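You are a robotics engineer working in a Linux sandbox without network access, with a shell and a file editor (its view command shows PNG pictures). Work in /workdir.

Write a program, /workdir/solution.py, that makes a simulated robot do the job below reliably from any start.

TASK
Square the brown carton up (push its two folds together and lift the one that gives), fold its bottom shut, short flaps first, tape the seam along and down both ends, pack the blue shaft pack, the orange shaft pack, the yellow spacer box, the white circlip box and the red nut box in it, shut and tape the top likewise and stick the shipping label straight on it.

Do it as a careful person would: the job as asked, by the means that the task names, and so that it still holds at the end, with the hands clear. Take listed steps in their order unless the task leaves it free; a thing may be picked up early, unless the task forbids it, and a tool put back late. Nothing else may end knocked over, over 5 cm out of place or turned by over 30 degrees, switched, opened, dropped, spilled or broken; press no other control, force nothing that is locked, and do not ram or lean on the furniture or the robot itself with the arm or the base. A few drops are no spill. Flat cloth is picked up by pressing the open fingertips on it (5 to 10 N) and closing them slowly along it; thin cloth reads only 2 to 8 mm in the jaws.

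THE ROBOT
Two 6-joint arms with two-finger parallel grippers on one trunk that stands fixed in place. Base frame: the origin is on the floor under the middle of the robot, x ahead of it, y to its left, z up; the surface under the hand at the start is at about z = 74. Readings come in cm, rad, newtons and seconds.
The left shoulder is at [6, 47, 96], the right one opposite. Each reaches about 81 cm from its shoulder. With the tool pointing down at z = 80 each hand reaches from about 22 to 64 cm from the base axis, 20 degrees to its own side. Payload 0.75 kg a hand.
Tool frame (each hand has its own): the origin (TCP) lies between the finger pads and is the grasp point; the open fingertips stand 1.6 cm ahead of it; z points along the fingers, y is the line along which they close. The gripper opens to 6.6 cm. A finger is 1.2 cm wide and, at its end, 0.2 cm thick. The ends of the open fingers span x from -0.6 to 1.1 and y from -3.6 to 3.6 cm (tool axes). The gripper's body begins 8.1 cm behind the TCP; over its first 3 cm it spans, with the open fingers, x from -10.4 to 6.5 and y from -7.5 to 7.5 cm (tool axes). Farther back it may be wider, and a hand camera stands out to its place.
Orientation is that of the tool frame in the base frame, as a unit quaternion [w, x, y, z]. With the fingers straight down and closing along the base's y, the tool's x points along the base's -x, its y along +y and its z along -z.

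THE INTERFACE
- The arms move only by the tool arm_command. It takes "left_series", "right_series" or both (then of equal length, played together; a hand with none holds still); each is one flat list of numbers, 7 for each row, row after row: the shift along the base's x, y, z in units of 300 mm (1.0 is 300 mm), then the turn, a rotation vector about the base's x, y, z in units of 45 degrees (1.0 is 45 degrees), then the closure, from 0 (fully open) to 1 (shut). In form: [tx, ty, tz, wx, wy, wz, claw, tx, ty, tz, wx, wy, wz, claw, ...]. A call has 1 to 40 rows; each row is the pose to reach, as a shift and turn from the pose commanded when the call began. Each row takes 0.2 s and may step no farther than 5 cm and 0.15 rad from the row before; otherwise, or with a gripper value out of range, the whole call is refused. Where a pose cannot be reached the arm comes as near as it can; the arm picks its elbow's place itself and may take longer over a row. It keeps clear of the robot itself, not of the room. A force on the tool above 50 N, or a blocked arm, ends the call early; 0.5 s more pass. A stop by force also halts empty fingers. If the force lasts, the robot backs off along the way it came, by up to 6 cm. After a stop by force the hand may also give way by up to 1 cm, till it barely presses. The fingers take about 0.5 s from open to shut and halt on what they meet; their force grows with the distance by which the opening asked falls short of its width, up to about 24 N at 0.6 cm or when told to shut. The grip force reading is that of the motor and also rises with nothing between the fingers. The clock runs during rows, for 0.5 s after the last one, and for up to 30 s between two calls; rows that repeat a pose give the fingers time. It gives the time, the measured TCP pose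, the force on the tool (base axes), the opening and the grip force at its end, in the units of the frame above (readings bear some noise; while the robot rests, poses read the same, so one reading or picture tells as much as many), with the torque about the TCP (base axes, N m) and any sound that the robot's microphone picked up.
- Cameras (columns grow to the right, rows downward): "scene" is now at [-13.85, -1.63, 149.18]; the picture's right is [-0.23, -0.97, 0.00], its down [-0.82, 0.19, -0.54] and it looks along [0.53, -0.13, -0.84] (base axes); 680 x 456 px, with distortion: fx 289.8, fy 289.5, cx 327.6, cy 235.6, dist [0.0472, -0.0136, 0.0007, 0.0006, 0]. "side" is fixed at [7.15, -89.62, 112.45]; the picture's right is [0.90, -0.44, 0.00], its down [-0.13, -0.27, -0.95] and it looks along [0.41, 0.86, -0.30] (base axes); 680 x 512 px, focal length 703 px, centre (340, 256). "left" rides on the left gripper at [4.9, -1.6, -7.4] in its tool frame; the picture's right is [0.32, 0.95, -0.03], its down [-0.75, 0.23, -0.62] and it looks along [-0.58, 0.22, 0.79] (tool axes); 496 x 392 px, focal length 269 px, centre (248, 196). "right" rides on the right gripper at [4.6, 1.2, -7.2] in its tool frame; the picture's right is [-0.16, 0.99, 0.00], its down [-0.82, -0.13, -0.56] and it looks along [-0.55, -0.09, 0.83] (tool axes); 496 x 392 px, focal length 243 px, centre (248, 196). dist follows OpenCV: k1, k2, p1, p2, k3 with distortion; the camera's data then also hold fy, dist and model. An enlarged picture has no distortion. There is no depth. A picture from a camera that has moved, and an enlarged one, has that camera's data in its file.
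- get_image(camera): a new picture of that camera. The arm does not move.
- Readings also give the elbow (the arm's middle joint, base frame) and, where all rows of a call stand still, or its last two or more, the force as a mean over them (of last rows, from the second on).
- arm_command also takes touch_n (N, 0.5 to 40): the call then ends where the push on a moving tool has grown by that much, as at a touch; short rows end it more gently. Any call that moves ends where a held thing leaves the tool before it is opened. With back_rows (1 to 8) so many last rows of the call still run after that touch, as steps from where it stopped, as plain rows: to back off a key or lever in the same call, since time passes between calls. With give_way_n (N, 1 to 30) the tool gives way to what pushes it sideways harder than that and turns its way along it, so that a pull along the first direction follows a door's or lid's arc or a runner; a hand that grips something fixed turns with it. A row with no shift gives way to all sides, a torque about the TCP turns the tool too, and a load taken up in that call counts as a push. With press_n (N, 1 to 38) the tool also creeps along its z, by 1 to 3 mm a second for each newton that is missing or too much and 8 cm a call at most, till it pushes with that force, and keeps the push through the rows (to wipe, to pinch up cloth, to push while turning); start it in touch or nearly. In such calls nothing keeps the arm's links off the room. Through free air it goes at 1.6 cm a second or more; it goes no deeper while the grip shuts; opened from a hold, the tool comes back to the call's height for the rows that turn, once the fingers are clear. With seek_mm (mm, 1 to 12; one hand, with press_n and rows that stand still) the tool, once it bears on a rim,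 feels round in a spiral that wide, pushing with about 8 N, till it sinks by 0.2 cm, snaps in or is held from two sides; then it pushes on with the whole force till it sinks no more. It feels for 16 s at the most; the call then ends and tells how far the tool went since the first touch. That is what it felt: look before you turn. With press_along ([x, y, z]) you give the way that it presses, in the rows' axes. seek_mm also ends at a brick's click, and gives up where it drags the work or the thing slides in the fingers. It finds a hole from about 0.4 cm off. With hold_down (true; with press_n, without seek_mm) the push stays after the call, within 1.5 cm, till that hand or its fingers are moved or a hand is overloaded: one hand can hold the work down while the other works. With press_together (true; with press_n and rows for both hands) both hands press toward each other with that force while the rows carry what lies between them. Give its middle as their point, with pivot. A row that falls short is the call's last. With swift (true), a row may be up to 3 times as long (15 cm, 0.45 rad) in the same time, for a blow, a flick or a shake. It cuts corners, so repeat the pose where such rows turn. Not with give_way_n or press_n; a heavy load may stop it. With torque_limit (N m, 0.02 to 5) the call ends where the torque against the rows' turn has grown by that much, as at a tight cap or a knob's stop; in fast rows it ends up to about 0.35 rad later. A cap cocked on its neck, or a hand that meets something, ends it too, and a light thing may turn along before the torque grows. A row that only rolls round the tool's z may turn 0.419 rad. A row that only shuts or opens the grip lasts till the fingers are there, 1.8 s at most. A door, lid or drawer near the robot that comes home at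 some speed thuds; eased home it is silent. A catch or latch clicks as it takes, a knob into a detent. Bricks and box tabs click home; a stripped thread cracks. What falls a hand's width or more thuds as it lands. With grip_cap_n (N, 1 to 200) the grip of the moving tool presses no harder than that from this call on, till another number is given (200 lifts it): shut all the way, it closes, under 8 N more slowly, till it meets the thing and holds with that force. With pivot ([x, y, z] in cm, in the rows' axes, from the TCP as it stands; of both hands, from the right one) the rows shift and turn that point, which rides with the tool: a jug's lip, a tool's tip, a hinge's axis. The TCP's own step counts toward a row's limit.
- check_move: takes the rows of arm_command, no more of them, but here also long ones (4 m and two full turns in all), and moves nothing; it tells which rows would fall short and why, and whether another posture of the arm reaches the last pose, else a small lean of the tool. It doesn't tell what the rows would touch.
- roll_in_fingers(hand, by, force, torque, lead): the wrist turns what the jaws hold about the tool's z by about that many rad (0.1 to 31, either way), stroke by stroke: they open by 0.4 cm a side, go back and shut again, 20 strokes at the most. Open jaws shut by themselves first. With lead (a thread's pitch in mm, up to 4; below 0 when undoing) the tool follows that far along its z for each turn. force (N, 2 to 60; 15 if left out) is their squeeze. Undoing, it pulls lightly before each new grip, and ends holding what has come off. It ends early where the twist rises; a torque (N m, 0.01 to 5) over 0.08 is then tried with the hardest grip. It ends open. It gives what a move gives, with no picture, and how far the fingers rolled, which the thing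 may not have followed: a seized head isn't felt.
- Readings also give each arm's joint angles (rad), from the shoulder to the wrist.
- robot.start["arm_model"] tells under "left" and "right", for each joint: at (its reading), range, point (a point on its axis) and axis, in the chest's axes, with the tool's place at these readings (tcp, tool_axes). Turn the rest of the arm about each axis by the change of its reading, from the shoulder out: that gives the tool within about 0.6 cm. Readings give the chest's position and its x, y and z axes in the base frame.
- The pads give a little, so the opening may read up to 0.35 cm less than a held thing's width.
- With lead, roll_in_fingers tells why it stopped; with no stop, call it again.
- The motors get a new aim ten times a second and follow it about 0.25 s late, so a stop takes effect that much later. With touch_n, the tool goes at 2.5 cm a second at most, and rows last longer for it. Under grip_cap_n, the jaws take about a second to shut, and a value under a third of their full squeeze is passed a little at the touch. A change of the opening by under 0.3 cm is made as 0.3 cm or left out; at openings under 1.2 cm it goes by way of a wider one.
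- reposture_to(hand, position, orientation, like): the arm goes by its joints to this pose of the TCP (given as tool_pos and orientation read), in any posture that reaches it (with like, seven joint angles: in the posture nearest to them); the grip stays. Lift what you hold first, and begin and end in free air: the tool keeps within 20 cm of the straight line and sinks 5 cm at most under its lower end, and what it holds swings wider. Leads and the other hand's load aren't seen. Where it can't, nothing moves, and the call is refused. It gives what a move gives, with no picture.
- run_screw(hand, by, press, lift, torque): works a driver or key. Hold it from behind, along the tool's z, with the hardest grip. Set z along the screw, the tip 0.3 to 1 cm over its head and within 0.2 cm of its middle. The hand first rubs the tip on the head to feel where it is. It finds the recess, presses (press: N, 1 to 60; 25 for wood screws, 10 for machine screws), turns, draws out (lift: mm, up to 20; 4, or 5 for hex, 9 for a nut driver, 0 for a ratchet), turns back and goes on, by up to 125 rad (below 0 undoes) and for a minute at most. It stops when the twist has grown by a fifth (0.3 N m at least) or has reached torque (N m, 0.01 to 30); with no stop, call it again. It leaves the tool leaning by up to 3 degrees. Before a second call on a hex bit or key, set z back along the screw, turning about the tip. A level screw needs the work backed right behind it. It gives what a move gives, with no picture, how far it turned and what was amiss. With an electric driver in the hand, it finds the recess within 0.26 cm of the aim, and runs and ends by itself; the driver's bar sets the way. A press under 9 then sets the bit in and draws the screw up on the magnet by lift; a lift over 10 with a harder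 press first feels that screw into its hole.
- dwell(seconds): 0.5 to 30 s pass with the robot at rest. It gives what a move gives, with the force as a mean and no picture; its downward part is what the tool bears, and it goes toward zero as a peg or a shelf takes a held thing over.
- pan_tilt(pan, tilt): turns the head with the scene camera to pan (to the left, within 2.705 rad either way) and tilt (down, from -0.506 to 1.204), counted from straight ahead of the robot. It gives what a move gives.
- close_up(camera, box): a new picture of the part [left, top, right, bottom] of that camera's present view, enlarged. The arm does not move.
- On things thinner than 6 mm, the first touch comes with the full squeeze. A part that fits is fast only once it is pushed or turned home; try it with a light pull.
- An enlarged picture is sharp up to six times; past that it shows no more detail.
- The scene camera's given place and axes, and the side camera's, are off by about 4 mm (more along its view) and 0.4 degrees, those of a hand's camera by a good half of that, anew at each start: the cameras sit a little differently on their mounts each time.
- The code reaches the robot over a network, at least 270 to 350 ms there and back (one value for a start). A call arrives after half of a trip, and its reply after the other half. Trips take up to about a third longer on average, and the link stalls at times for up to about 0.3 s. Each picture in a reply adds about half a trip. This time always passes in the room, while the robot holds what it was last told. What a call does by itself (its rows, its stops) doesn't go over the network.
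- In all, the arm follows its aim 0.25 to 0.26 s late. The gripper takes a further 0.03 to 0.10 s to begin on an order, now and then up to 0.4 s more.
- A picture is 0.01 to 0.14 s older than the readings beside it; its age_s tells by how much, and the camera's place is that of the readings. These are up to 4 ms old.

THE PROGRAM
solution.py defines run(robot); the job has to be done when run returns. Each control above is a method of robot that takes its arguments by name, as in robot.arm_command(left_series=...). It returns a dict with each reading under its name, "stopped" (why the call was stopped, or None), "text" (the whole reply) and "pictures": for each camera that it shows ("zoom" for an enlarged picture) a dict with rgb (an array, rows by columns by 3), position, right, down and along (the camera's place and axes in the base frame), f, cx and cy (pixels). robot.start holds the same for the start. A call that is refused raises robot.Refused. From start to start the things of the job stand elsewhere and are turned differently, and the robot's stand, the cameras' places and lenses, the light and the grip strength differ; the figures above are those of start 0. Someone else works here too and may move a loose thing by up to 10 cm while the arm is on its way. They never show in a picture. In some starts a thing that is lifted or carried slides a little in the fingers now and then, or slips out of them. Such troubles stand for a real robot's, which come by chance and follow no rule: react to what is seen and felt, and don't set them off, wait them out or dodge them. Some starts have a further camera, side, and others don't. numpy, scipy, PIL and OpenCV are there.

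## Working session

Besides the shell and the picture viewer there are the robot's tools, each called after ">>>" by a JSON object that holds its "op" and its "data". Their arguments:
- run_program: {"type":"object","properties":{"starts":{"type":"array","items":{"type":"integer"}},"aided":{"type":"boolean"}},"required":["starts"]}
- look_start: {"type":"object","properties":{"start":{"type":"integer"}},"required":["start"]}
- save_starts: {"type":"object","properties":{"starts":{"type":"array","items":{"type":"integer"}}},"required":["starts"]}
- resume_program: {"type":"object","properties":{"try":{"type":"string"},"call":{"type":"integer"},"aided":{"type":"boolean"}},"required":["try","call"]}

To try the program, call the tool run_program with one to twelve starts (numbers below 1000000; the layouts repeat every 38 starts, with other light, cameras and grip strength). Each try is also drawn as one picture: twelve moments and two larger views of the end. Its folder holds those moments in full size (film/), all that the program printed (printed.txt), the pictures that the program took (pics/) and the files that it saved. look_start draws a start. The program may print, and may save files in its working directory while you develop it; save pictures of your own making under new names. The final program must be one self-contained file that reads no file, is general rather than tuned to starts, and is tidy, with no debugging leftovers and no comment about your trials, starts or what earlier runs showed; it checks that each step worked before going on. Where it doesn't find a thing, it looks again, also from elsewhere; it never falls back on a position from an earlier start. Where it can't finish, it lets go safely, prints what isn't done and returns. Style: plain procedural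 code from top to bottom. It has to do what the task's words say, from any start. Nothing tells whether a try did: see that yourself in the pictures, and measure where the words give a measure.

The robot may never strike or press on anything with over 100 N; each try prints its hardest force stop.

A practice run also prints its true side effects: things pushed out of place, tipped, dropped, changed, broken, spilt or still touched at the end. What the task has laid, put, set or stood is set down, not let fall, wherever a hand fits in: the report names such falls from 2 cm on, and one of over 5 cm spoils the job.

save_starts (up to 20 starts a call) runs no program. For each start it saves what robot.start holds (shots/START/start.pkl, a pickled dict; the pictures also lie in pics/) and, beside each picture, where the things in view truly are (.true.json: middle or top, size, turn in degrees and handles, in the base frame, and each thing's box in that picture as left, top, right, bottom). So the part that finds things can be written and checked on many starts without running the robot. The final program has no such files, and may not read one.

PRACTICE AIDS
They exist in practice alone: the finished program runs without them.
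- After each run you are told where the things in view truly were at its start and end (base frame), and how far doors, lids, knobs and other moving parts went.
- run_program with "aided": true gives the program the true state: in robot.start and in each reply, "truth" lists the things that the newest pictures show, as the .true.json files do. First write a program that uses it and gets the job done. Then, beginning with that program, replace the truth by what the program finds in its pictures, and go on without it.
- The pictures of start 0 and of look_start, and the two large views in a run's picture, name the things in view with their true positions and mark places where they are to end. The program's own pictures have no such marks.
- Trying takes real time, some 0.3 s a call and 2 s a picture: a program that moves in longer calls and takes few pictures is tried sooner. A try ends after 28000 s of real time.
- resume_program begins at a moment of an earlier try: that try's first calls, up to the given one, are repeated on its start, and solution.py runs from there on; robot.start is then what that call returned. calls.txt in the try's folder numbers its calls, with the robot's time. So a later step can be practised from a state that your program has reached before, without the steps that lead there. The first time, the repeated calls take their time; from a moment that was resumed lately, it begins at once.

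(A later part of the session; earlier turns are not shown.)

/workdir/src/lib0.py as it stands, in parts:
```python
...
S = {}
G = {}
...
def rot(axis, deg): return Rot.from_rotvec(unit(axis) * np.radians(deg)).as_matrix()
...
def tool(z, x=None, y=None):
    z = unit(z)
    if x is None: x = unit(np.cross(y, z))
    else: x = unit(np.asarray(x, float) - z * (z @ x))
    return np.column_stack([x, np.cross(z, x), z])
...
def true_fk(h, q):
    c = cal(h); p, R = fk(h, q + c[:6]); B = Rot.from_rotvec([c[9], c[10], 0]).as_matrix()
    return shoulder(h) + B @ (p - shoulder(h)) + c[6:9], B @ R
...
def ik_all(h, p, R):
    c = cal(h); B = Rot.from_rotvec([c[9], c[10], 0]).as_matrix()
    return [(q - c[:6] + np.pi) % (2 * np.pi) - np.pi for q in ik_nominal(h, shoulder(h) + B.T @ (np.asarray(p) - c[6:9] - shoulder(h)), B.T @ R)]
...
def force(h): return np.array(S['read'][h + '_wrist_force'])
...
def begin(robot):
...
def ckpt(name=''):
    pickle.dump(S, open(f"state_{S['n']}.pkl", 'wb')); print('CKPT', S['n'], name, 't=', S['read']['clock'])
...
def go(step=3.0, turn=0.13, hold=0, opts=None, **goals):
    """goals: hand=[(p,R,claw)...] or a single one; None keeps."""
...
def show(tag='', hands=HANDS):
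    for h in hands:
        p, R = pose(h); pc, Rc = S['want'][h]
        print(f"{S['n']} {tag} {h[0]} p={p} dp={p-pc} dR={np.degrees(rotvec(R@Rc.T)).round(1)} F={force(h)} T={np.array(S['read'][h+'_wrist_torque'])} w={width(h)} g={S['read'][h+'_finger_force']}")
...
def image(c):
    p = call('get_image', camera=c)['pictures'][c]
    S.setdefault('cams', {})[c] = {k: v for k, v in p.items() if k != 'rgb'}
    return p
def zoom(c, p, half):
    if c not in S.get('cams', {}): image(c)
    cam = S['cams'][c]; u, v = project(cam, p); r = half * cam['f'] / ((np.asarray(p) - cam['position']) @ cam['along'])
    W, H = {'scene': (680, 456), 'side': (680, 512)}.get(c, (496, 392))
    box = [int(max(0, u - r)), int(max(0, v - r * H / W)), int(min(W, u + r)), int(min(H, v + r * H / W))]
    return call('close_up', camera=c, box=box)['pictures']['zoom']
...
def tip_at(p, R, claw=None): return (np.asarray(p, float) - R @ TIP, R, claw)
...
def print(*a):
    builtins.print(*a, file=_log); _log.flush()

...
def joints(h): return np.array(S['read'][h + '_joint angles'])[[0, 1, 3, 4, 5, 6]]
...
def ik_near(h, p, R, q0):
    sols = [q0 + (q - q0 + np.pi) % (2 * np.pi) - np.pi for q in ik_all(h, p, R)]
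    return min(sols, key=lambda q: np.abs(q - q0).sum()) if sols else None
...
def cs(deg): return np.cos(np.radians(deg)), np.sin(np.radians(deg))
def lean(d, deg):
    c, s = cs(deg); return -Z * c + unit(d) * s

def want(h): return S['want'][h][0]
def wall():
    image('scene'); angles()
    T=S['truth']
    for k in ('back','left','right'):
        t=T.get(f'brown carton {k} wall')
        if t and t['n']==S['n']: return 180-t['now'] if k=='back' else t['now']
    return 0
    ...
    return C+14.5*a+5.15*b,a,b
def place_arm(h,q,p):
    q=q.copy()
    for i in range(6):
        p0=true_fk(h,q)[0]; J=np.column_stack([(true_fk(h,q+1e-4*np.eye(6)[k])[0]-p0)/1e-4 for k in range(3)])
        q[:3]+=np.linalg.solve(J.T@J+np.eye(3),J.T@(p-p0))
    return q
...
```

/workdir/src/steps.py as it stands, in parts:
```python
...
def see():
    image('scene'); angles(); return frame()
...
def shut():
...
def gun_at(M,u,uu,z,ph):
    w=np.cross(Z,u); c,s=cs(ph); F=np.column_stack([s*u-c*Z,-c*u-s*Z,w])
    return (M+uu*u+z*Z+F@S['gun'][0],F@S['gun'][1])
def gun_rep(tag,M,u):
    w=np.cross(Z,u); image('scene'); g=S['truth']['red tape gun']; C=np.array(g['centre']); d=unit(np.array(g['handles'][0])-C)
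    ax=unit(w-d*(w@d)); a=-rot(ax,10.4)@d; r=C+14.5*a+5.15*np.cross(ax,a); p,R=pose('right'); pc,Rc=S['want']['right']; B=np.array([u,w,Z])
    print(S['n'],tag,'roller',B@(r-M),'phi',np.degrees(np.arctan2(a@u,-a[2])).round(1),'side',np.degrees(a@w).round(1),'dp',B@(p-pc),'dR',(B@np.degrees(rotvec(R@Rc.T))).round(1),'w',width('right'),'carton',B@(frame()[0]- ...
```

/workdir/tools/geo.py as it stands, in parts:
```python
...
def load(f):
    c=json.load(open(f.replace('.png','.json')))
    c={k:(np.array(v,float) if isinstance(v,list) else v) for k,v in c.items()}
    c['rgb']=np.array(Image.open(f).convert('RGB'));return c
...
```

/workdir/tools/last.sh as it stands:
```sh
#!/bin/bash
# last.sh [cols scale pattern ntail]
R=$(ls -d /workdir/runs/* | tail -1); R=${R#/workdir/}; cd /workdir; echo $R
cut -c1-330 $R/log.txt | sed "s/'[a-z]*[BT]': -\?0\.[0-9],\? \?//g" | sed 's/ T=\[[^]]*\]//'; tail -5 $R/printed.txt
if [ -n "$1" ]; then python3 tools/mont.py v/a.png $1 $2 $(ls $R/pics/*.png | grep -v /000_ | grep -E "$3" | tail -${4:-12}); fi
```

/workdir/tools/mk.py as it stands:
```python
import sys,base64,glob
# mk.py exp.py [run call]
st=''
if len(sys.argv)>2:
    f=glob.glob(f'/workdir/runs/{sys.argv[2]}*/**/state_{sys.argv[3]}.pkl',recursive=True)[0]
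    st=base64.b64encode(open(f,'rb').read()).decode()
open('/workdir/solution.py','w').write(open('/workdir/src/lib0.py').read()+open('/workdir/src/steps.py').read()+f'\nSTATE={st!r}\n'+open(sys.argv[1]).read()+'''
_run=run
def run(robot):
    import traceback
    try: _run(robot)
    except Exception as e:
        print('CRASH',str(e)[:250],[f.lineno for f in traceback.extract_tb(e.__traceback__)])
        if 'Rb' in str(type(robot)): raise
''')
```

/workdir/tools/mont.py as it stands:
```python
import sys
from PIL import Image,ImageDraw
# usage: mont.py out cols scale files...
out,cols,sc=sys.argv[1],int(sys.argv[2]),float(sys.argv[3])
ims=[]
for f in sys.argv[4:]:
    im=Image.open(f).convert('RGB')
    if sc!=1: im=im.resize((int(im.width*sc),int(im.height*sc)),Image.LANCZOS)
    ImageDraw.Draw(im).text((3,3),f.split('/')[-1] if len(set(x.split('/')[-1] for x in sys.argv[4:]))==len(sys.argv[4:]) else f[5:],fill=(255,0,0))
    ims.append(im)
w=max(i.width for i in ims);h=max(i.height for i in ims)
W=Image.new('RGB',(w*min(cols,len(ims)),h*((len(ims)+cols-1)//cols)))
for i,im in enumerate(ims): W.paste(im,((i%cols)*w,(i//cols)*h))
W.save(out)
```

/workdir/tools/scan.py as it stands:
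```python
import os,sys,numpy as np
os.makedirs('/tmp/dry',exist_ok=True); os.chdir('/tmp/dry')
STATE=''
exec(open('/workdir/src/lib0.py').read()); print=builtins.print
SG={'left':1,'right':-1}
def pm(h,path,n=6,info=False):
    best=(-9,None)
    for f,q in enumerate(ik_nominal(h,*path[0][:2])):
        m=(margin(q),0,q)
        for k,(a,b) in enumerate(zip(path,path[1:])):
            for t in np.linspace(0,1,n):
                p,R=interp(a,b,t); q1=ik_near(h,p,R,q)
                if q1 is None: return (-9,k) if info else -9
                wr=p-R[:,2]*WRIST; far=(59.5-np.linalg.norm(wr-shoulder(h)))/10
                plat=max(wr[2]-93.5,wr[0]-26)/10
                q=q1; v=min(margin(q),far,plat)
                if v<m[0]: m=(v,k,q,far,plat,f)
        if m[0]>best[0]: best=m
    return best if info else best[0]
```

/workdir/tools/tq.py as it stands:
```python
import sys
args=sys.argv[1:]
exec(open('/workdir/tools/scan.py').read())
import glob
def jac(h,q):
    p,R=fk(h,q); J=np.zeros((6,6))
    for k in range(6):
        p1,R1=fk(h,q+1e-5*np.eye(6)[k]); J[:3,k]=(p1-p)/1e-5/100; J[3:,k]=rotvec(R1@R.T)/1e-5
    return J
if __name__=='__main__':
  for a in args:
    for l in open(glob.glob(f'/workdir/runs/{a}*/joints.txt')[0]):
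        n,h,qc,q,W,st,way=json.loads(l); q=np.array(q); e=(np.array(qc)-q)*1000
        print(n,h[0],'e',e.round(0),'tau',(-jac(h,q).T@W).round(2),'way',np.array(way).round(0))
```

View /workdir/v/a.png

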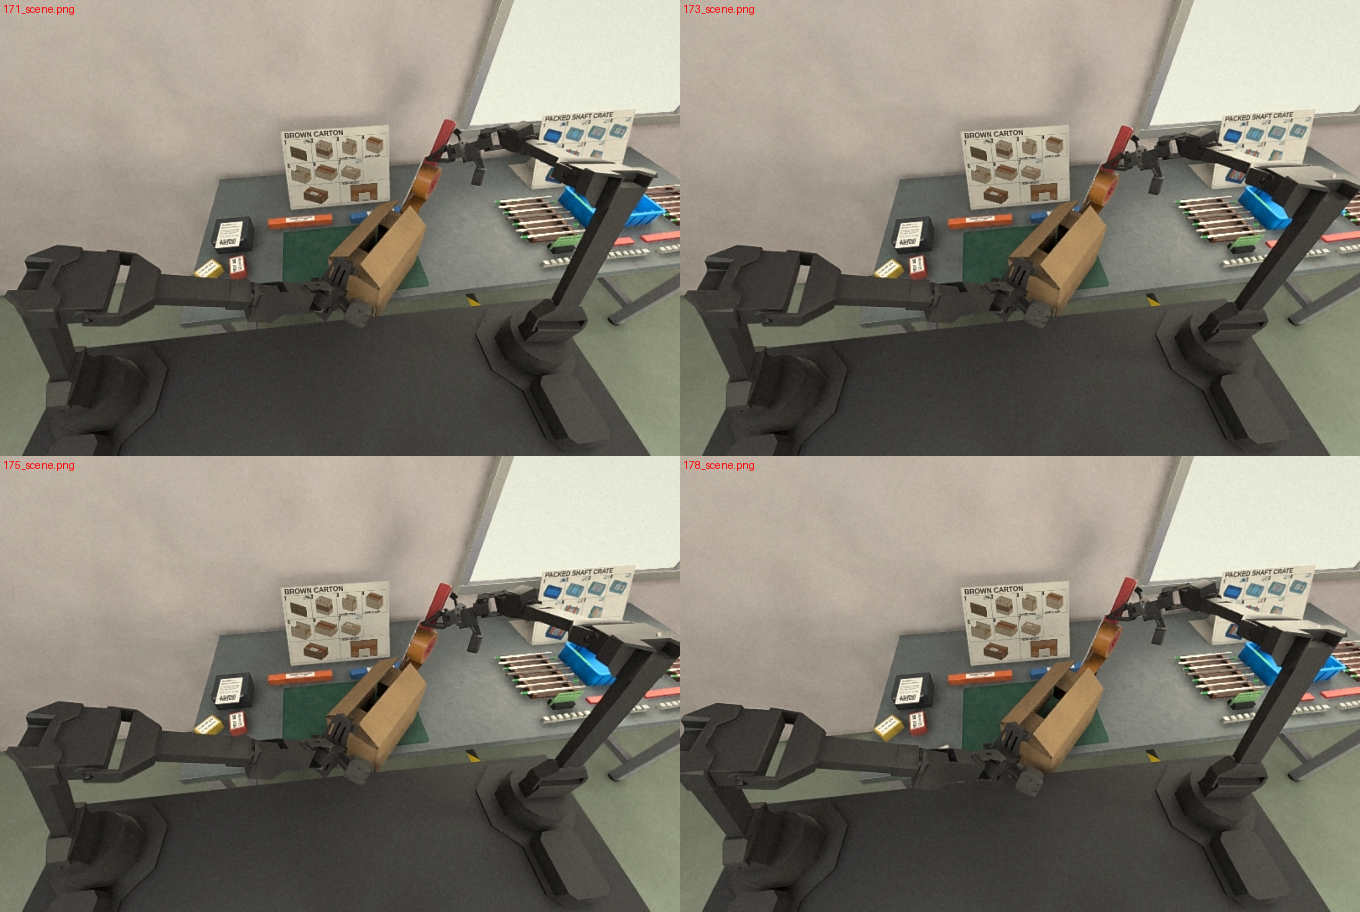

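```bash
cd /workdir && python3 tools/tq.py 046; grep -n "rip\|snap\|roller" runs/04[01]*/log.txt | cut -c1-200 | head -50
```

```text
110 r e [  3. -12.   1.  -3.  -3. -19.] tau [ 1.11  1.38  2.91 -0.82  0.87 -0.27] way [ 1.  1.  1.  1. -1. -1.]
112 r e [  3. -34.   1.   5.  -5. -11.] tau [ 0.91 -1.13  2.06 -0.18  1.36 -0.05] way [ 1. -1.  1. -1. -1.  1.]
114 r e [ -4. -10.   2.  20.  -4.   3.] tau [-0.   -0.03  0.45 -0.02  0.05  0.09] way [-1.  1.  1.  1. -1. -1.]
115 l e [ 1. 40. 19.  9.  8.  5.] tau [-0.48 11.97  8.78  0.7   2.63  0.04] way [ 1.  1.  1. -1. -1.  1.]
117 r e [ 14. -48.   1.  16.   1.  29.] tau [ 3.54 -2.13  2.48  0.21  2.94  0.5 ] way [ 1. -1.  1.  1. -1. -1.]
119 r e [ 19. -45.   1.  19.   7.  41.] tau [ 4.9  -2.22  2.69  0.51  3.52  0.64] way [ 1. -1.  1.  1. -1. -1.]
121 r e [ -4.  -8. -23.  10.   7.   6.] tau [-2.24 -1.63 -4.25  1.31 -1.83  0.01] way [-1.  1. -1. -1.  1.  1.]
122 l e [ -0. -46. -12.   3.  -1.  -6.] tau [ 0.39 -2.57 -1.59 -0.03 -0.29  0.02] way [ 1. -1. -1.  1.  1. -1.]
124 l e [ 1. -1. -0. -4. -1.  5.] tau [ 0.1   1.42  0.45  0.15 -0.03  0.09] way [ 1.  1.  1. -1. -1.  1.]
126 r e [  5.  -1. -39.  17.  15.  19.] tau [-0.47 -2.06 -3.83  1.63 -1.3   0.2 ] way [ 1.  1. -1. -1.  1.  1.]
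128 r e [  6. -46.  -8.  29.   2.  11.] tau [ 3.23 -2.32  2.29  0.07  2.89  0.31] way [ 1. -1.  1.  1. -1. -1.]
130 r e [ -7.  -0. -40.  17.  13.  10.] tau [-2.1  -2.   -4.34  1.4  -1.98  0.01] way [-1.  1. -1. -1.  1.  1.]
131 l e [ -2. -40.   8.  -6.  -2.  -6.] tau [-0.14 -3.47 -2.3  -0.16 -0.52  0.04] way [ 1. -1. -1.  1.  1. -1.]
133 l e [   7.   28.    4. -115.   -1.  120.] tau [ 0.5   0.53 -1.63 -0.27 -1.1  -0.04] way [-1.  1. -0. -1. -1.  1.]
134 l e [   8.   43.   15. -107.   13.  116.] tau [-0.83  4.81  3.28  0.58  0.13 -0.03] way [-1.  1.  1. -1. -1.  1.]
137 r e [ 11. -41. -11.  33.  10.  27.] tau [ 4.37 -2.71  2.37  0.63  3.4   0.63] way [ 1. -1.  1.  1. -1. -1.]
139 r e [ 12. -40. -11.  33.  13.  39.] tau [ 4.68 -2.16  2.78  0.65  3.52  0.77] way [ 1. -1.  1.  1. -1. -1.]
141 r e [ -6.  -3. -41.  13.  12.  14.] tau [-1.68 -1.83 -4.25  1.43 -1.83 -0.01] way [-1.  1. -1. -1.  1.  1.]
142 l e [ 12.   2.  13. -88.  26. 104.] tau [-0.74  0.05  2.81  0.52  1.25  0.02] way [ 1. -1.  1. -1.  1.  1.]
runs/040_start20/log.txt:3:   roller [9.08 0.48 6.07] phi 24.3
runs/040_start20/log.txt:6:   roller [8.65 0.36 6.05] phi 23.5
runs/040_start20/log.txt:9:  ! 145 ['heard: rip']
runs/040_start20/log.txt:12:   roller [2.93 0.08 6.09] phi -13.4
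runs/040_start20/log.txt:13:  ! 148 ['heard: rip, rip']
runs/040_start20/log.txt:16:   roller [-4.97  0.1   6.09] phi -13.4
runs/040_start20/log.txt:17:  ! 151 ['heard: rip, rip']
runs/040_start20/log.txt:20:   roller [-13.07   0.09   6.09] phi -13.4
runs/041_start20/log.txt:1:  ! 155 ['heard: snap']
runs/041_start20/log.txt:2:   roller [-17.23  -0.55   4.6 ] phi -14.1 [29.4, -4.2, 86.8]
runs/041_start20/log.txt:3:   roller [-17.52  -0.29   9.75] phi -20.1 [29.4, -4.2, 86.8]
runs/041_start20/log.txt:4:   roller [-0.43 -0.04 12.85] phi -20.7 [29.4, -4.2, 86.8]
runs/041_start20/log.txt:5:   roller [21.57 -0.02 13.35] phi -20.7 [29.4, -4.2, 86.8]
```

```bash
cd /workdir
cat > exp/e38.py <<'E'
def press(h,F):
    for k in range(6):
        if force(h)[2]>F: break
        go(**{h:(want(h)-min(2,(F+3-force(h)[2])/6)*Z,)},step=0.7)
    show('press',[h])
def run(robot):
    begin(robot); M,u=S['M'],S['u']; w=np.cross(Z,u); G["dryframe"]=(M,u,w)
    def gun(*a): return gun_at(M-0.5*w,u,*a)
    press('left',28); M,u,w=see()
    go(right=gun(15,1,-25),step=1)
    for uu in np.arange(14,11.9,-0.5):
        if 'rip' in go(right=gun(uu,1,-25),step=0.5)['text'].split('heard')[-1][:20]: break
    uu-=0.6; go(right=gun(uu,1,-25),step=0.5); gun_rep('in',M,u)
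    go(right=gun(uu,5.6,-25),step=0.6); gun_rep('up',M,u)
    go(right=[gun(uu,6.6,-20),gun(12,6.8,-12),gun(11,5.6,-6),gun(10,5.0,-5)],step=0.5); gun_rep('corner',M,u)
    go(right=gun(0,5.0,-5),step=1); gun_rep('top',M,u)
    R=tool(lean(u-w,45),y=u+w)
    go(left=[(want('left')+10*Z,),tip_at(M-12*u+16*w+12*Z,R,1)],step=2)
    go(right=gun(-11,5.0,-5),step=1); gun_rep('top',M,u); image('side'); ckpt()
    go(left=[tip_at(M-4*u+12*w+8*Z,R,1),tip_at(M-4*u+5.5*w+7*Z,R,1),tip_at(M-4*u+5.5*w+4*Z,R,1)],step=1.5); press('left',28); gun_rep('held',M,u); image('side'); ckpt()
    for a in [(-13.5,5.2,0),(-14,5.2,25),(-13.6,5,50),(-12.6,4,62),(-12.4,1,65)]:
        go(right=gun(*a),step=0.6,turn=0.06); gun_rep('last',M,u)
    zoom('side',M-14*u+5*Z,15)
    go(right=gun(-20,1,65),step=1); gun_rep('off',M,u); zoom('side',M-10*u+5*Z,15); ckpt()
E
python3 tools/mk.py exp/e38.py 044 109 && python3 tools/dry.py 20 2>&1 | tail -1
```

```text
RuntimeError: unreachable right row 3/11 [ 37.39 -18.27 109.98] [ 0.72 -0.32  2.07  0.12  0.39  3.12] from [ 0.68 -0.32  2.07  0.21  0.4   3.02]
```

```bash
cd /workdir && cat > /tmp/s2.py <<'E'
exec(open('/workdir/tools/scan.py').read())
def grip(lam):
    a=X;b=np.cross(a,Z);C=np.zeros(3)
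    R=tool(lean(a,lam),x=-a); p=tip_at(C-3.4*a+1.8*b-2.1*Z,R)[0]; F=np.column_stack([a,b,-Z]); return F.T@(p-(C+14.5*a+5.15*b)),F.T@R
def gun_at(g,M,u,uu,z,ph):
    w=np.cross(Z,u); c,s=cs(ph); F=np.column_stack([s*u-c*Z,-c*u-s*Z,w])
    return (M+uu*u+z*Z+F@g[0],F@g[1])
P=[(18,6,-20),(13,1,-25),(13,7,-20),(11,5,-5),(0,5,-5),(-13,5,-5),(-14,5,25),(-14,5,50),(-12.4,1,65),(-18,1,65)]
if __name__=='__main__':
  for lam in (33,):
    g=grip(lam)
    for yaw in (0,20,40,60,80,100):
      for x,y in ((38,-8),(38,-16),(38,-24),(44,-8),(44,-16),(44,-24)):
        o=[]
        for z in (87,79):
            r=pm('right',[gun_at(g,np.array([x,y,z]),rot(Z,yaw)@-Y,*a) for a in P],n=8,info=True); o.append(f'{r[0]:.2f} k{r[1]} {r[2].round(1) if len(r)>2 else ""}')
        print(lam,yaw,x,y,o)
E
python3 /tmp/s2.py
```

```text
33 0 38 -8 ['-9.00 k5 ', '-9.00 k5 ']
33 0 38 -16 ['-9.00 k5 ', '-9.00 k6 ']
33 0 38 -24 ['-9.00 k6 ', '-9.00 k7 ']
33 0 44 -8 ['-9.00 k5 ', '-9.00 k5 ']
33 0 44 -16 ['-9.00 k5 ', '-9.00 k5 ']
33 0 44 -24 ['-9.00 k6 ', '-9.00 k6 ']
33 20 38 -8 ['-9.00 k5 ', '-9.00 k6 ']
33 20 38 -16 ['-9.00 k6 ', '-9.00 k7 ']
33 20 38 -24 ['-1.32 k5 [ 1.1 -0.2  1.9 -0.9  0.8  4.4]', '-1.40 k7 [ 1.5  0.9  1.2 -4.5 -1.5  0.9]']
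33 20 44 -8 ['-9.00 k5 ', '-9.00 k6 ']
33 20 44 -16 ['-9.00 k6 ', '-9.00 k7 ']
33 20 44 -24 ['-1.17 k5 [ 1.  -0.   1.8 -0.9  0.7  4.2]', '-1.45 k7 [ 1.4  0.9  1.2 -4.5 -1.5  0.9]']
33 40 38 -8 ['-9.00 k8 ', '-9.00 k8 ']
33 40 38 -16 ['-1.07 k5 [ 1.3 -0.   1.8 -0.9  0.8  4.1]', '-1.46 k5 [ 1.2 -0.   2.1 -1.2  0.5  4.5]']
33 40 38 -24 ['-1.07 k7 [ 1.7  0.4  1.8 -1.4  1.4  4.1]', '-1.43 k5 [ 1.2 -0.2  2.2 -1.3  0.6  4.5]']
33 40 44 -8 ['-9.00 k8 ', '-9.00 k8 ']
33 40 44 -16 ['-0.93 k5 [ 1.3  0.1  1.6 -1.   0.8  4. ]', '-1.29 k5 [ 1.1  0.1  1.9 -1.2  0.5  4.3]']
33 40 44 -24 ['-1.06 k7 [ 1.5  0.4  1.8 -1.5  1.3  4.1]', '-1.33 k5 [ 1.1 -0.1  2.1 -1.3  0.5  4.4]']
33 60 38 -8 ['-0.98 k7 [ 1.8  0.5  1.6 -1.5  1.2  4. ]', '-1.22 k6 [ 1.5  0.2  1.9 -1.4  0.7  4.3]']
33 60 38 -16 ['-1.14 k7 [ 1.8  0.3  2.  -1.6  1.2  4.2]', '-1.39 k7 [ 1.8  0.5  2.  -1.7  1.2  4.4]']
33 60 38 -24 ['-1.25 k7 [ 1.9  0.1  2.3 -1.6  1.3  4.3]', '-1.55 k7 [ 1.9  0.3  2.3 -1.7  1.3  4.6]']
33 60 44 -8 ['-9.00 kNone ', '-1.23 k7 [ 1.6  0.6  1.7 -1.7  1.1  4.3]']
33 60 44 -16 ['-9.00 kNone ', '-1.42 k7 [ 1.6  0.5  2.1 -1.8  1.1  4.5]']
33 60 44 -24 ['-9.00 kNone ', '-1.59 k7 [ 1.7  0.3  2.4 -1.9  1.2  4.6]']
33 80 38 -8 ['-9.00 kNone ', '-9.00 kNone ']
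33 80 38 -16 ['-9.00 kNone ', '-9.00 kNone ']
33 80 38 -24 ['-9.00 kNone ', '-9.00 kNone ']
33 80 44 -8 ['-9.00 kNone ', '-9.00 kNone ']
33 80 44 -16 ['-9.00 kNone ', '-9.00 kNone ']
33 80 44 -24 ['-9.00 kNone ', '-9.00 kNone ']
33 100 38 -8 ['-9.00 kNone ', '-9.00 kNone ']
33 100 38 -16 ['-9.00 kNone ', '-9.00 kNone ']
33 100 38 -24 ['-9.00 kNone ', '-9.00 kNone ']
33 100 44 -8 ['-9.00 kNone ', '-9.00 kNone ']
33 100 44 -16 ['-9.00 kNone ', '-9.00 kNone ']
33 100 44 -24 ['-9.00 kNone ', '-9.00 kNone ']
```

```bash
cd /workdir && sed -i 's/tool(lean(a,lam),x=-a)/tool(lean(a,lam),x=a)/; s/for lam in (33,)/for lam in (28,)/; s/(0,20,40,60,80,100)/(20,30,40,50,60)/' /tmp/s2.py && python3 /tmp/s2.py; python3 - <<'E'
import cv2,json,numpy as np,pickle
ims=[]
for s in range(38):
    st=pickle.load(open(f'/workdir/shots/{s}/start.pkl','rb')); c=st['pictures']['scene']; k=2
    ys,xs=np.meshgrid(np.arange(50,-80,-1/k),np.arange(85,10,-1/k))
    d=np.stack([xs,ys,np.full_like(xs,76)],-1)-c['position']; x=(d@c['right'])/(d@c['along']); y=(d@c['down'])/(d@c['along'])
    k1,k2=c.get('dist',[0,0])[:2]; r=x*x+y*y; f=1+k1*r+k2*r*r
    im=cv2.remap(np.asarray(c['rgb'])[...,::-1].copy(),np.float32(c['cx']+c['f']*x*f),np.float32(c['cy']+c['f']*y*f),cv2.INTER_LINEAR)
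    for xx in (20,40,60): cv2.line(im,(250,(85-xx)*k),(260,(85-xx)*k),(0,255,255),1)
    cv2.line(im,(97*k,140),(97*k,150),(0,255,255),1);cv2.line(im,(50*k,140),(50*k,150),(0,255,255),1)
    cv2.putText(im,str(s),(2,14),0,0.5,(0,0,255),2); ims.append(im)
ims+=[ims[0]*0]*4
cv2.imwrite('/workdir/v/a.png',np.vstack([np.hstack(ims[i:i+6]) for i in range(0,42,6)]))
E
```

```text
28 20 38 -8 ['-9.00 k6 ', '-9.00 k6 ']
28 20 38 -16 ['-9.00 k8 ', '-9.00 k8 ']
28 20 38 -24 ['0.22 k8 [ 1.5  0.9  0.9 -1.4  1.6  0.6]', '0.15 k7 [ 1.5  0.9  1.3  1.8 -1.5 -2.2]']
28 20 44 -8 ['-9.00 k5 ', '-9.00 k6 ']
28 20 44 -16 ['-9.00 k7 ', '-9.00 k8 ']
28 20 44 -24 ['0.17 k8 [ 1.4  1.   0.8 -1.4  1.5  0.6]', '0.15 k7 [ 1.4  0.9  1.2  1.7 -1.4 -2.2]']
28 30 38 -8 ['-9.00 k6 ', '-9.00 k7 ']
28 30 38 -16 ['-0.01 k8 [ 1.6  1.1  0.6 -1.4  1.5  0.4]', '0.03 k8 [ 1.6  1.2  0.6  1.8 -1.5 -2.5]']
28 30 38 -24 ['0.52 k8 [ 1.6  0.7  1.3 -1.4  1.5  0.8]', '0.15 k7 [ 1.6  0.7  1.6  1.7 -1.4 -2. ]']
28 30 44 -8 ['-9.00 k6 ', '-9.00 k6 ']
28 30 44 -16 ['-0.01 k8 [ 1.5  1.1  0.6 -1.4  1.4  0.4]', '0.03 k8 [ 1.5  1.2  0.6  1.7 -1.4 -2.5]']
28 30 44 -24 ['0.53 k8 [ 1.5  0.7  1.3 -1.4  1.4  0.8]', '0.15 k7 [ 1.5  0.7  1.6  1.6 -1.3 -2. ]']
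28 40 38 -8 ['-9.00 k8 ', '-9.00 k8 ']
28 40 38 -16 ['0.46 k8 [ 1.7  0.8  1.2 -1.4  1.4  0.7]', '0.15 k7 [ 1.7  0.8  1.5  1.6 -1.3 -2.1]']
28 40 38 -24 ['0.71 k8 [ 1.7  0.5  1.6 -1.4  1.4  0.9]', '0.15 k7 [ 1.7  0.6  1.9  1.6 -1.3 -1.9]']
28 40 44 -8 ['-9.00 k8 ', '-9.00 k8 ']
28 40 44 -16 ['0.48 k8 [ 1.6  0.7  1.2 -1.5  1.3  0.7]', '0.15 k7 [ 1.5  0.8  1.5  1.6 -1.2 -2.1]']
28 40 44 -24 ['0.72 k8 [ 1.6  0.5  1.7 -1.5  1.3  0.9]', '0.15 k7 [ 1.5  0.6  1.9  1.5 -1.2 -1.9]']
28 50 38 -8 ['0.41 k8 [ 1.8  0.8  1.1 -1.4  1.3  0.7]', '0.15 k7 [ 1.7  0.8  1.4  1.6 -1.2 -2.2]']
28 50 38 -16 ['0.67 k8 [ 1.8  0.6  1.6 -1.5  1.3  0.9]', '0.15 k7 [ 1.7  0.6  1.8  1.5 -1.2 -1.9]']
28 50 38 -24 ['0.85 k0 [-0.2  0.4  1.3  1.1  1.2 -1.2]', '0.15 k7 [ 1.8  0.5  2.1  1.5 -1.3 -1.7]']
28 50 44 -8 ['0.36 k0 [ 0.1  0.6  1.   1.   1.  -0.9]', '0.15 k7 [ 1.6  0.8  1.4 -1.7  1.1  1. ]']
28 50 44 -16 ['0.40 k0 [-0.   0.6  1.   1.1  1.1 -1. ]', '0.15 k7 [ 1.6  0.6  1.8  1.4 -1.2 -1.9]']
28 50 44 -24 ['0.32 k0 [-0.2  0.6  0.9  1.1  1.3 -1. ]', '0.15 k7 [ 1.6  0.4  2.2  1.3 -1.2 -1.7]']
28 60 38 -8 ['0.37 k0 [ 0.2  0.6  1.   1.1  1.1 -0.9]', '0.15 k7 [ 1.8  0.6  1.7  1.4 -1.1 -2. ]']
28 60 38 -16 ['0.45 k0 [ 0.   0.5  1.1  1.1  1.2 -1. ]', '0.15 k7 [ 1.8  0.5  2.1  1.4 -1.2 -1.8]']
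28 60 38 -24 ['0.40 k0 [-0.1  0.5  1.   1.1  1.4 -1.1]', '0.15 k7 [ 1.9  0.3  2.4  1.4 -1.3 -1.6]']
28 60 44 -8 ['-9.00 kNone ', '0.07 k0 [ 0.2  0.9  0.7  1.1  1.1 -0.9]']
28 60 44 -16 ['-9.00 kNone ', '0.14 k0 [ 0.   0.8  0.8  1.1  1.2 -1.1]']
28 60 44 -24 ['-9.00 kNone ', '0.10 k0 [-0.1  0.9  0.7 -2.  -1.4  2. ]']
```

View /workdir/v/a.png

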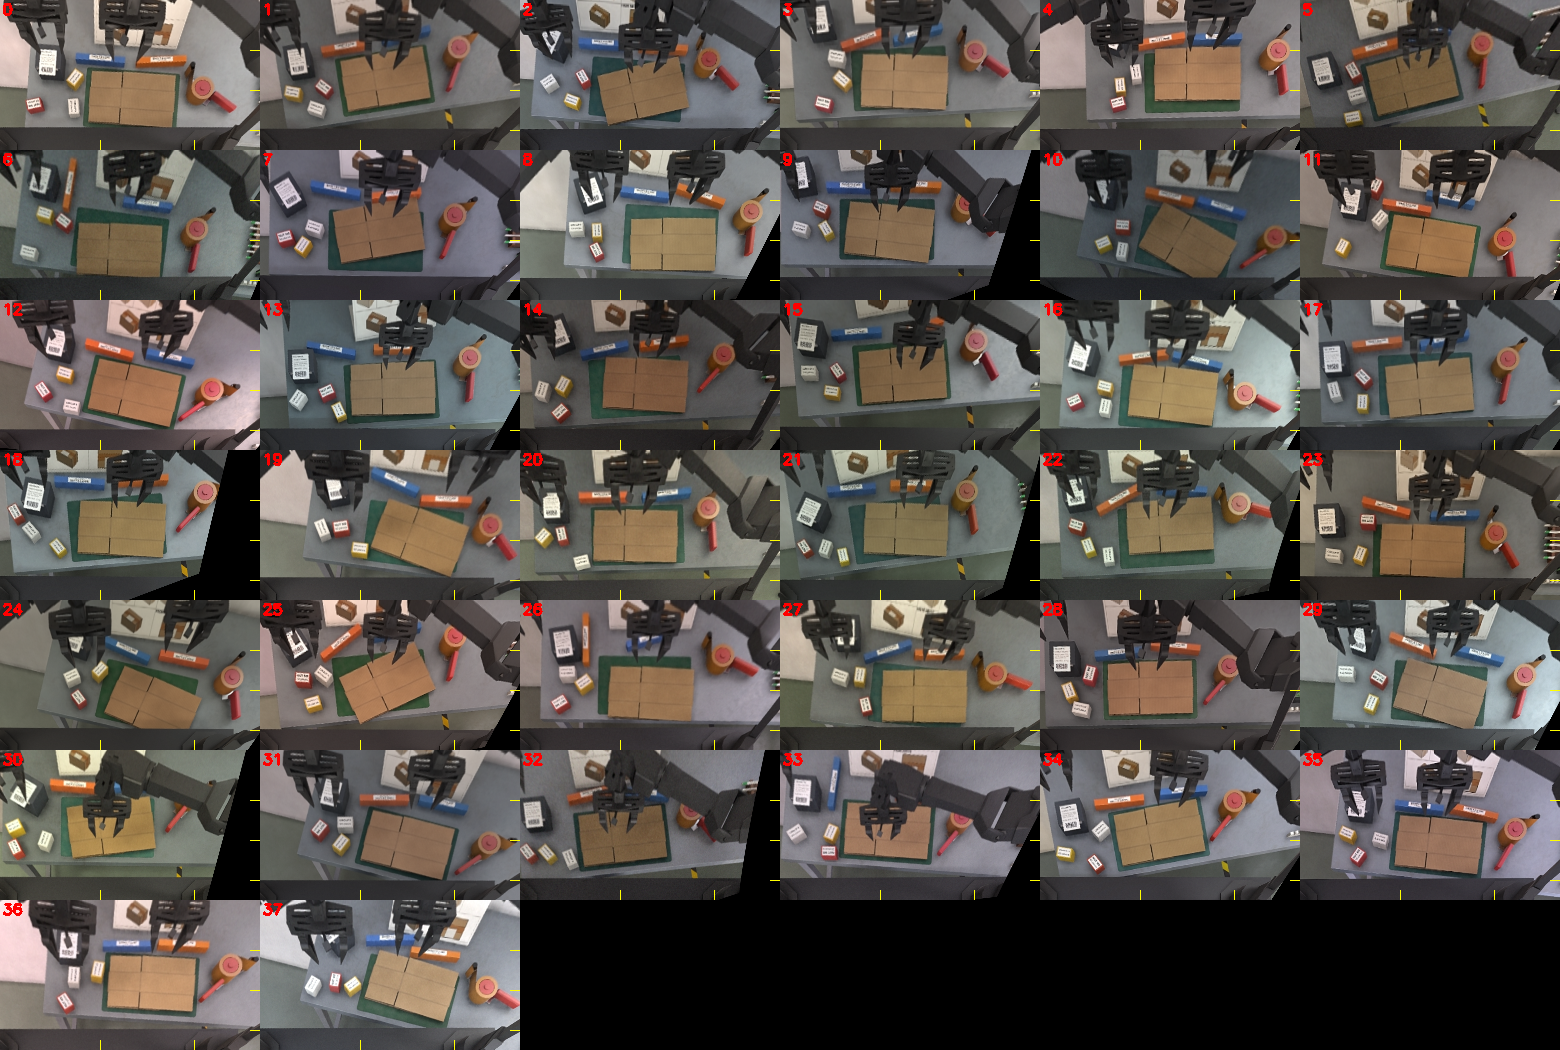

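```bash
cd /workdir && python3 - <<'E'
s=open('src/lib0.py').read()
s=s[:s.index('def place_arm')]+'''def place_arm(h,q,p,pivot):
    q=q.copy()
    def at(q): a,R=true_fk(h,q); return a+R@pivot
    for i in range(6):
        p0=at(q); J=np.column_stack([(at(q+1e-4*np.eye(6)[k])-p0)/1e-4 for k in range(3)])
        q[:3]+=np.linalg.solve(J.T@J+np.eye(3),J.T@(p-p0))
    return q
def swing(h,g,flip=None,step=2.5,pivot=np.zeros(3),**kw):
    p0=S['want'][h][0]+S['want'][h][1]@pivot; p1=g[0]+g[1]@pivot; q0=ik_near(h,*S['want'][h],joints(h)); q1=ik_near(h,g[0],g[1],q0) if flip is None else ik_all(h,g[0],g[1])[flip]; print('swing',h,q0,q1)
    n=int(max(np.abs(q1-q0).max()/0.1,np.linalg.norm(p1-p0)/step))+1
    return go(**{h:[(*true_fk(h,place_arm(h,q0+(q1-q0)*t,p0+(p1-p0)*t,pivot)),(list(g)+[None])[2]) for t in np.linspace(0,1,n+1)[1:]]},step=4.5,turn=0.145,**kw)
'''
open('src/lib0.py','w').write(s)
s=open('exp/e38.py').read()
s=s.replace("""go(right=gun(-11,5.0,-5),step=1); gun_rep('top',M,u); image('side'); ckpt()""","""go(right=gun(-12,5.0,-8),step=1); gun_rep('top',M,u); image('side'); ckpt()
    go(right=gun(-12,9,-8),step=1); swing('right',gun(-12,9,45),1,pivot=-S['gun'][1].T@S['gun'][0]); gun_rep('swapped',M,u); print(joints('right'))""")
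s=s.replace("[(-13.5,5.2,0),(-14,5.2,25),(-13.6,5,50),(-12.6,4,62),(-12.4,1,65)]","[(-12,5.3,45),(-13.8,5.3,55),(-13.2,4,65),(-12.6,3.5,68),(-12.6,1,68)]").replace("gun(-20,1,65)","gun(-19,1,68)")
open('exp/e38.py','w').write(s)
E
python3 tools/mk.py exp/e38.py 044 109 && python3 tools/dry.py 20 2>&1 | tail -1;  grep swing /tmp/dry/log.txt
```

```text
RuntimeError: unreachable right row 3/12 [ 37.59 -18.51 109.89] [ 0.7  -0.32  2.08  0.19  0.39  3.06] from [ 0.67 -0.31  2.07  0.26  0.4   2.98]
```

```bash
cd /workdir && python3 - <<'E'
s=open('exp/e38.py').read()
a=s.index("    go(right=[gun(uu,6.6"); b=s.index("    go(left=[tip_at(M-4*u+12")
s=s[:a]+"""    go(right=[gun(uu,6.6,-20),gun(12,6.8,-15),gun(11,5.6,-14),gun(10,5.0,-14)],step=0.5); gun_rep('corner',M,u)
    go(right=gun(-1,5.0,-14),step=1); gun_rep('top',M,u)
    R=tool(lean(u-w,45),y=u+w)
    go(left=[(want('left')+10*Z,),tip_at(M-12*u+16*w+12*Z,R,1)],step=2); ckpt()
    go(right=gun(-5,5.0,-14),step=1)
    go(right=gun(-5,9.3,-14),step=1); swing('right',gun(-5,9.3,0),1,pivot=-S['gun'][1].T@S['gun'][0]); gun_rep('swapped',M,u); print(joints('right'))
    go(right=[gun(-5,5,0),gun(-12,5,0)],step=1); gun_rep('top',M,u); image('side'); ckpt()
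"""+s[b:]
open('exp/e38.py','w').write(s)
E
python3 tools/mk.py exp/e38.py 044 109 && python3 tools/dry.py 20 2>&1 | tail -1;  grep swing /tmp/dry/log.txt
```

```text
dry ok
swing right [ 0.59 -0.32  1.98  0.49  0.55  2.87] [ 0.85 -0.33  1.92  2.93 -0.56  0.27]
```

>>> {"op": "resume_program", "data": {"try": "044_start20", "call": 109, "aided": true}}

```text
start 20: the program ran to its end; ended at 274 s after 44 calls; force stops 0; side effects: ct carton back bottom is still touched; ct gun is still touched; picture: runs/047_start20/film.png
truly, at the start (base frame, cm): brown carton middle [44.3, -0.7, 74.1], turned -92.0 degrees; blue shaft pack middle [64.3, -24.6, 75.1], turned -84.0 degrees; brown carton inside top [39.8, -0.5, 82.2], turned -92.0 degrees; orange shaft pack middle [63.7, 7.4, 75.1], turned -90.0 degrees; yellow spacer box middle [42.9, 37.6, 75.4], turned 138.0 degrees; white circlip box middle [30.3, 18.5, 75.4], turned 103.0 degrees; red nut box middle [43.8, 28.4, 75.4], turned 12.0 degrees; shipping label middle [54.1, 31.2, 81.2], turned -89.0 degrees; brown carton left bottom flap middle [35.8, 5.2, 74.7], turned to 0.0 degrees (shut 90.0, open 0.0); label feeder middle [56.7, 31.2, 77.4], turned -89.0 degrees; brown carton left wall middle [44.5, 4.8, 74.7], turned to 2.0 degrees (shut 90.0, open 0.0); brown carton front bottom flap middle [35.2, -0.3, 74.1], turned to 0.0 degrees (shut 90.0, open 0.0); brown carton back bottom flap middle [34.6, -16.3, 75.0], turned to 0.0 degrees (shut 90.0, open 0.0); brown carton left top flap middle [53.2, 4.5, 74.7], turned to 0.0 degrees (shut 90.0, open 0.0); brown carton back wall middle [43.7, -16.6, 75.0], turned to 178.0 degrees (shut 90.0, open 0.0); brown carton front top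 flap middle [53.4, -1.0, 74.1], turned to 0.0 degrees (shut 90.0, open 0.0)
truly, at the end (base frame, cm): brown carton middle [26.9, -22.7, 87.0], turned -57.0 degrees; blue shaft pack middle [64.3, -24.6, 75.1], turned -84.0 degrees; brown carton inside top [33.8, -18.3, 91.5], turned -57.0 degrees; orange shaft pack middle [63.7, 7.4, 75.1], turned -90.0 degrees; yellow spacer box middle [42.9, 37.6, 75.4], turned 138.0 degrees; white circlip box middle [29.9, 20.1, 75.4], turned 108.0 degrees; red nut box middle [43.8, 28.4, 75.4], turned 12.0 degrees; shipping label middle [54.1, 31.2, 81.2], turned -89.0 degrees; brown carton back bottom flap middle [37.2, -15.9, 92.0], turned to 90.3 degrees (shut 90.0, open 0.0); red tape gun middle [15.3, 4.8, 96.8], turned -63.0 degrees; brown carton back wall middle [40.6, -13.7, 87.0], turned to 89.8 degrees (shut 90.0, open 0.0); brown carton left bottom flap middle [28.5, -10.2, 91.7], turned to 90.0 degrees (shut 90.0, open 0.0); brown carton front bottom flap middle [30.3, -20.5, 92.1], turned to 90.3 degrees (shut 90.0, open 0.0); brown carton left wall middle [26.3, -6.8, 87.0], turned to 90.2 degrees (shut 90.0, open 0.0); brown carton back top flap middle [41.0, -13.4, 77.9], turned to -8.2 degrees (shut 90.0, open 0.0); brown carton right wall middle [41.3, -29.7, 87.0], turned to 90.2 degrees (shut 90.0, open 0.0)
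truly, parts that move: brown carton left bottom flap turns from 90 (shut) to 0 (open) degrees: 0 at the start, 0 to 90 on the way, 90 at the end; brown carton left wall turns from 90 (shut) to 0 (open) degrees: 2 at the start, 2 to 90.2 on the way, 90.2 at the end; brown carton front bottom flap turns from 90 (shut) to 0 (open) degrees: 0 at the start, 0 to 90.3 on the way, 90.3 at the end; brown carton back bottom flap turns from 90 (shut) to 0 (open) degrees: 0 at the start, 0 to 90.3 on the way, 90.3 at the end; brown carton left top flap turns from 90 (shut) to 0 (open) degrees: 0 at the start, 0 to 0 on the way, 0 at the end; brown carton back wall turns from 90 (shut) to 0 (open) degrees: 178 at the start, 89.8 to 178 on the way, 89.8 at the end; brown carton front top flap turns from 90 (shut) to 0 (open) degrees: 0 at the start, 0 to 0 on the way, 0 at the end; brown carton back top flap turns from 90 (shut) to 0 (open) degrees: -0.7 at the start, -8.2 to 0.3 on the way, -8.2 at the end
```

```bash
cd /workdir && tools/last.sh 2 1 'zoom|side' 4 | sed 's/{.*}//'
```

```text
runs/047_start20
112 press l p=[ 32.91 -11.81  93.93] dp=[ 0.13 -1.41  6.05] dR=[-5.7 -3.3 -1.7] F=[ 0.  -1.9 29.1] w=3.99 g=0.0
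113  carton [30.7, -23.0, 87.0] -49.0 90  
  ! 116 ['heard: rip']
118 in roller [14.7  -0.02 -0.39] phi -21.0 side 2.7 dp [ 0.82 -0.35 -0.78] dR [-0.6 -2.9  0.3] w 2.21 carton [-0.08  0.07  0.  ]
  ! 119 ['heard: rip']
120 up roller [14.51  0.03  3.8 ] phi -20.9 side 2.6 dp [ 0.7  -0.32 -1.12] dR [-0.8 -2.6  0.6] w 2.21 carton [-0.14 -0.01  0.  ]
  ! 121 ['heard: rip, rip']
122 corner roller [9.33 0.75 6.13] phi -15.4 side 4.3 dp [ 0.13 -0.04  0.87] dR [ 1.2  1.6 -1.4] w 2.18 carton [-0.08 -0.17  0.  ]
  ! 123 ['heard: rip, rip']
124 top roller [-1.83  0.42  6.24] phi -16.3 side 3.4 dp [ 0.16 -0.1   0.78] dR [ 0.9  1.5 -1.2] w 2.18 carton [-0.08 -0.17  0.  ]
CKPT 125  t= 226.4
  ! 126 ['heard: rip']
swing right [ 0.59 -0.32  1.98  0.48  0.54  2.87] [ 0.86 -0.32  1.92  2.93 -0.56  0.28]
129 swapped roller [-5.56 -0.22  8.73] phi -1.4 side 1.0 dp [ 0.02 -0.12 -0.83] dR [-1.  -0.  -0.1] w 2.18 carton [-0.08  0.07  0.  ]
[ 0.86 -0.32  1.94  2.92 -0.56  0.28]
  ! 130 ['heard: rip']
131 top roller [-12.89  -0.6    5.77] phi -1.8 side -0.3 dp [-0.09 -0.04  0.53] dR [ 0.8  1.4 -0.6] w 2.18 carton [-1.37 -0.9  -0.6 ]
CKPT 132  t= 240.6
  ! 134 ['heard: rip']
137 press l p=[ 39.15 -10.9   93.86] dp=[ 0.77 -0.94  6.44] dR=[-5.9 -2.7  0.9] F=[ 1.5  2.5 31.3] w=0.0 g=23.6
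138 held roller [-13.15  -0.38   6.11] phi -2.3 side 0.1 dp [-0.21  0.04  0.7 ] dR [ 1.1  1.2 -0.5] w 2.18 carton [-1.43 -2.64  0.  ]
CKPT 139  t= 251.1
  ! 140 ['heard: rip']
141 last roller [-11.76  -1.38   6.06] phi 47.0 side -3.4 dp [0.17 0.14 0.45] dR [ 0.2 -1.9  0.8] w 2.18 carton [-1.42 -2.78  0.  ]
  ! 142 ['heard: rip']
143 last roller [-13.41  -1.5    6.16] phi 58.0 side -3.9 dp [0.18 0.14 0.19] dR [-0.6 -2.4  0.5] w 2.18 carton [-1.42 -2.78  0.  ]
145 last roller [-12.63  -1.51   6.29] phi 72.3 side -3.7 dp [-0.15  0.04  0.52] dR [-0.4 -2.7  1.1] w 2.27 carton [-1.42 -2.78  0.  ]
  ! 146 ['heard: rip']
147 last roller [-11.96  -1.67   6.16] phi 77.2 side -4.1 dp [-0.19 -0.06  0.18] dR [-0.8 -3.3  0.9] w 2.34 carton [-1.42 -2.78  0.  ]
149 last roller [-11.15  -2.11   6.46] phi 85.6 side -6.2 dp [-0.26  0.02  0.32] dR [-1.2 -4.5  1.3] w 2.54 carton [-1.42 -2.78  0.  ]
  ! 151 ['heard: snap']
152 off roller [-20.5   -4.46  -1.11] phi 63.7 side -12.3 dp [ 0.03 -0.15 -1.03] dR [-0.7  0.6 -0.3] w 2.24 carton [-1.42 -2.78  0.  ]
CKPT 153  t= 272.3
```

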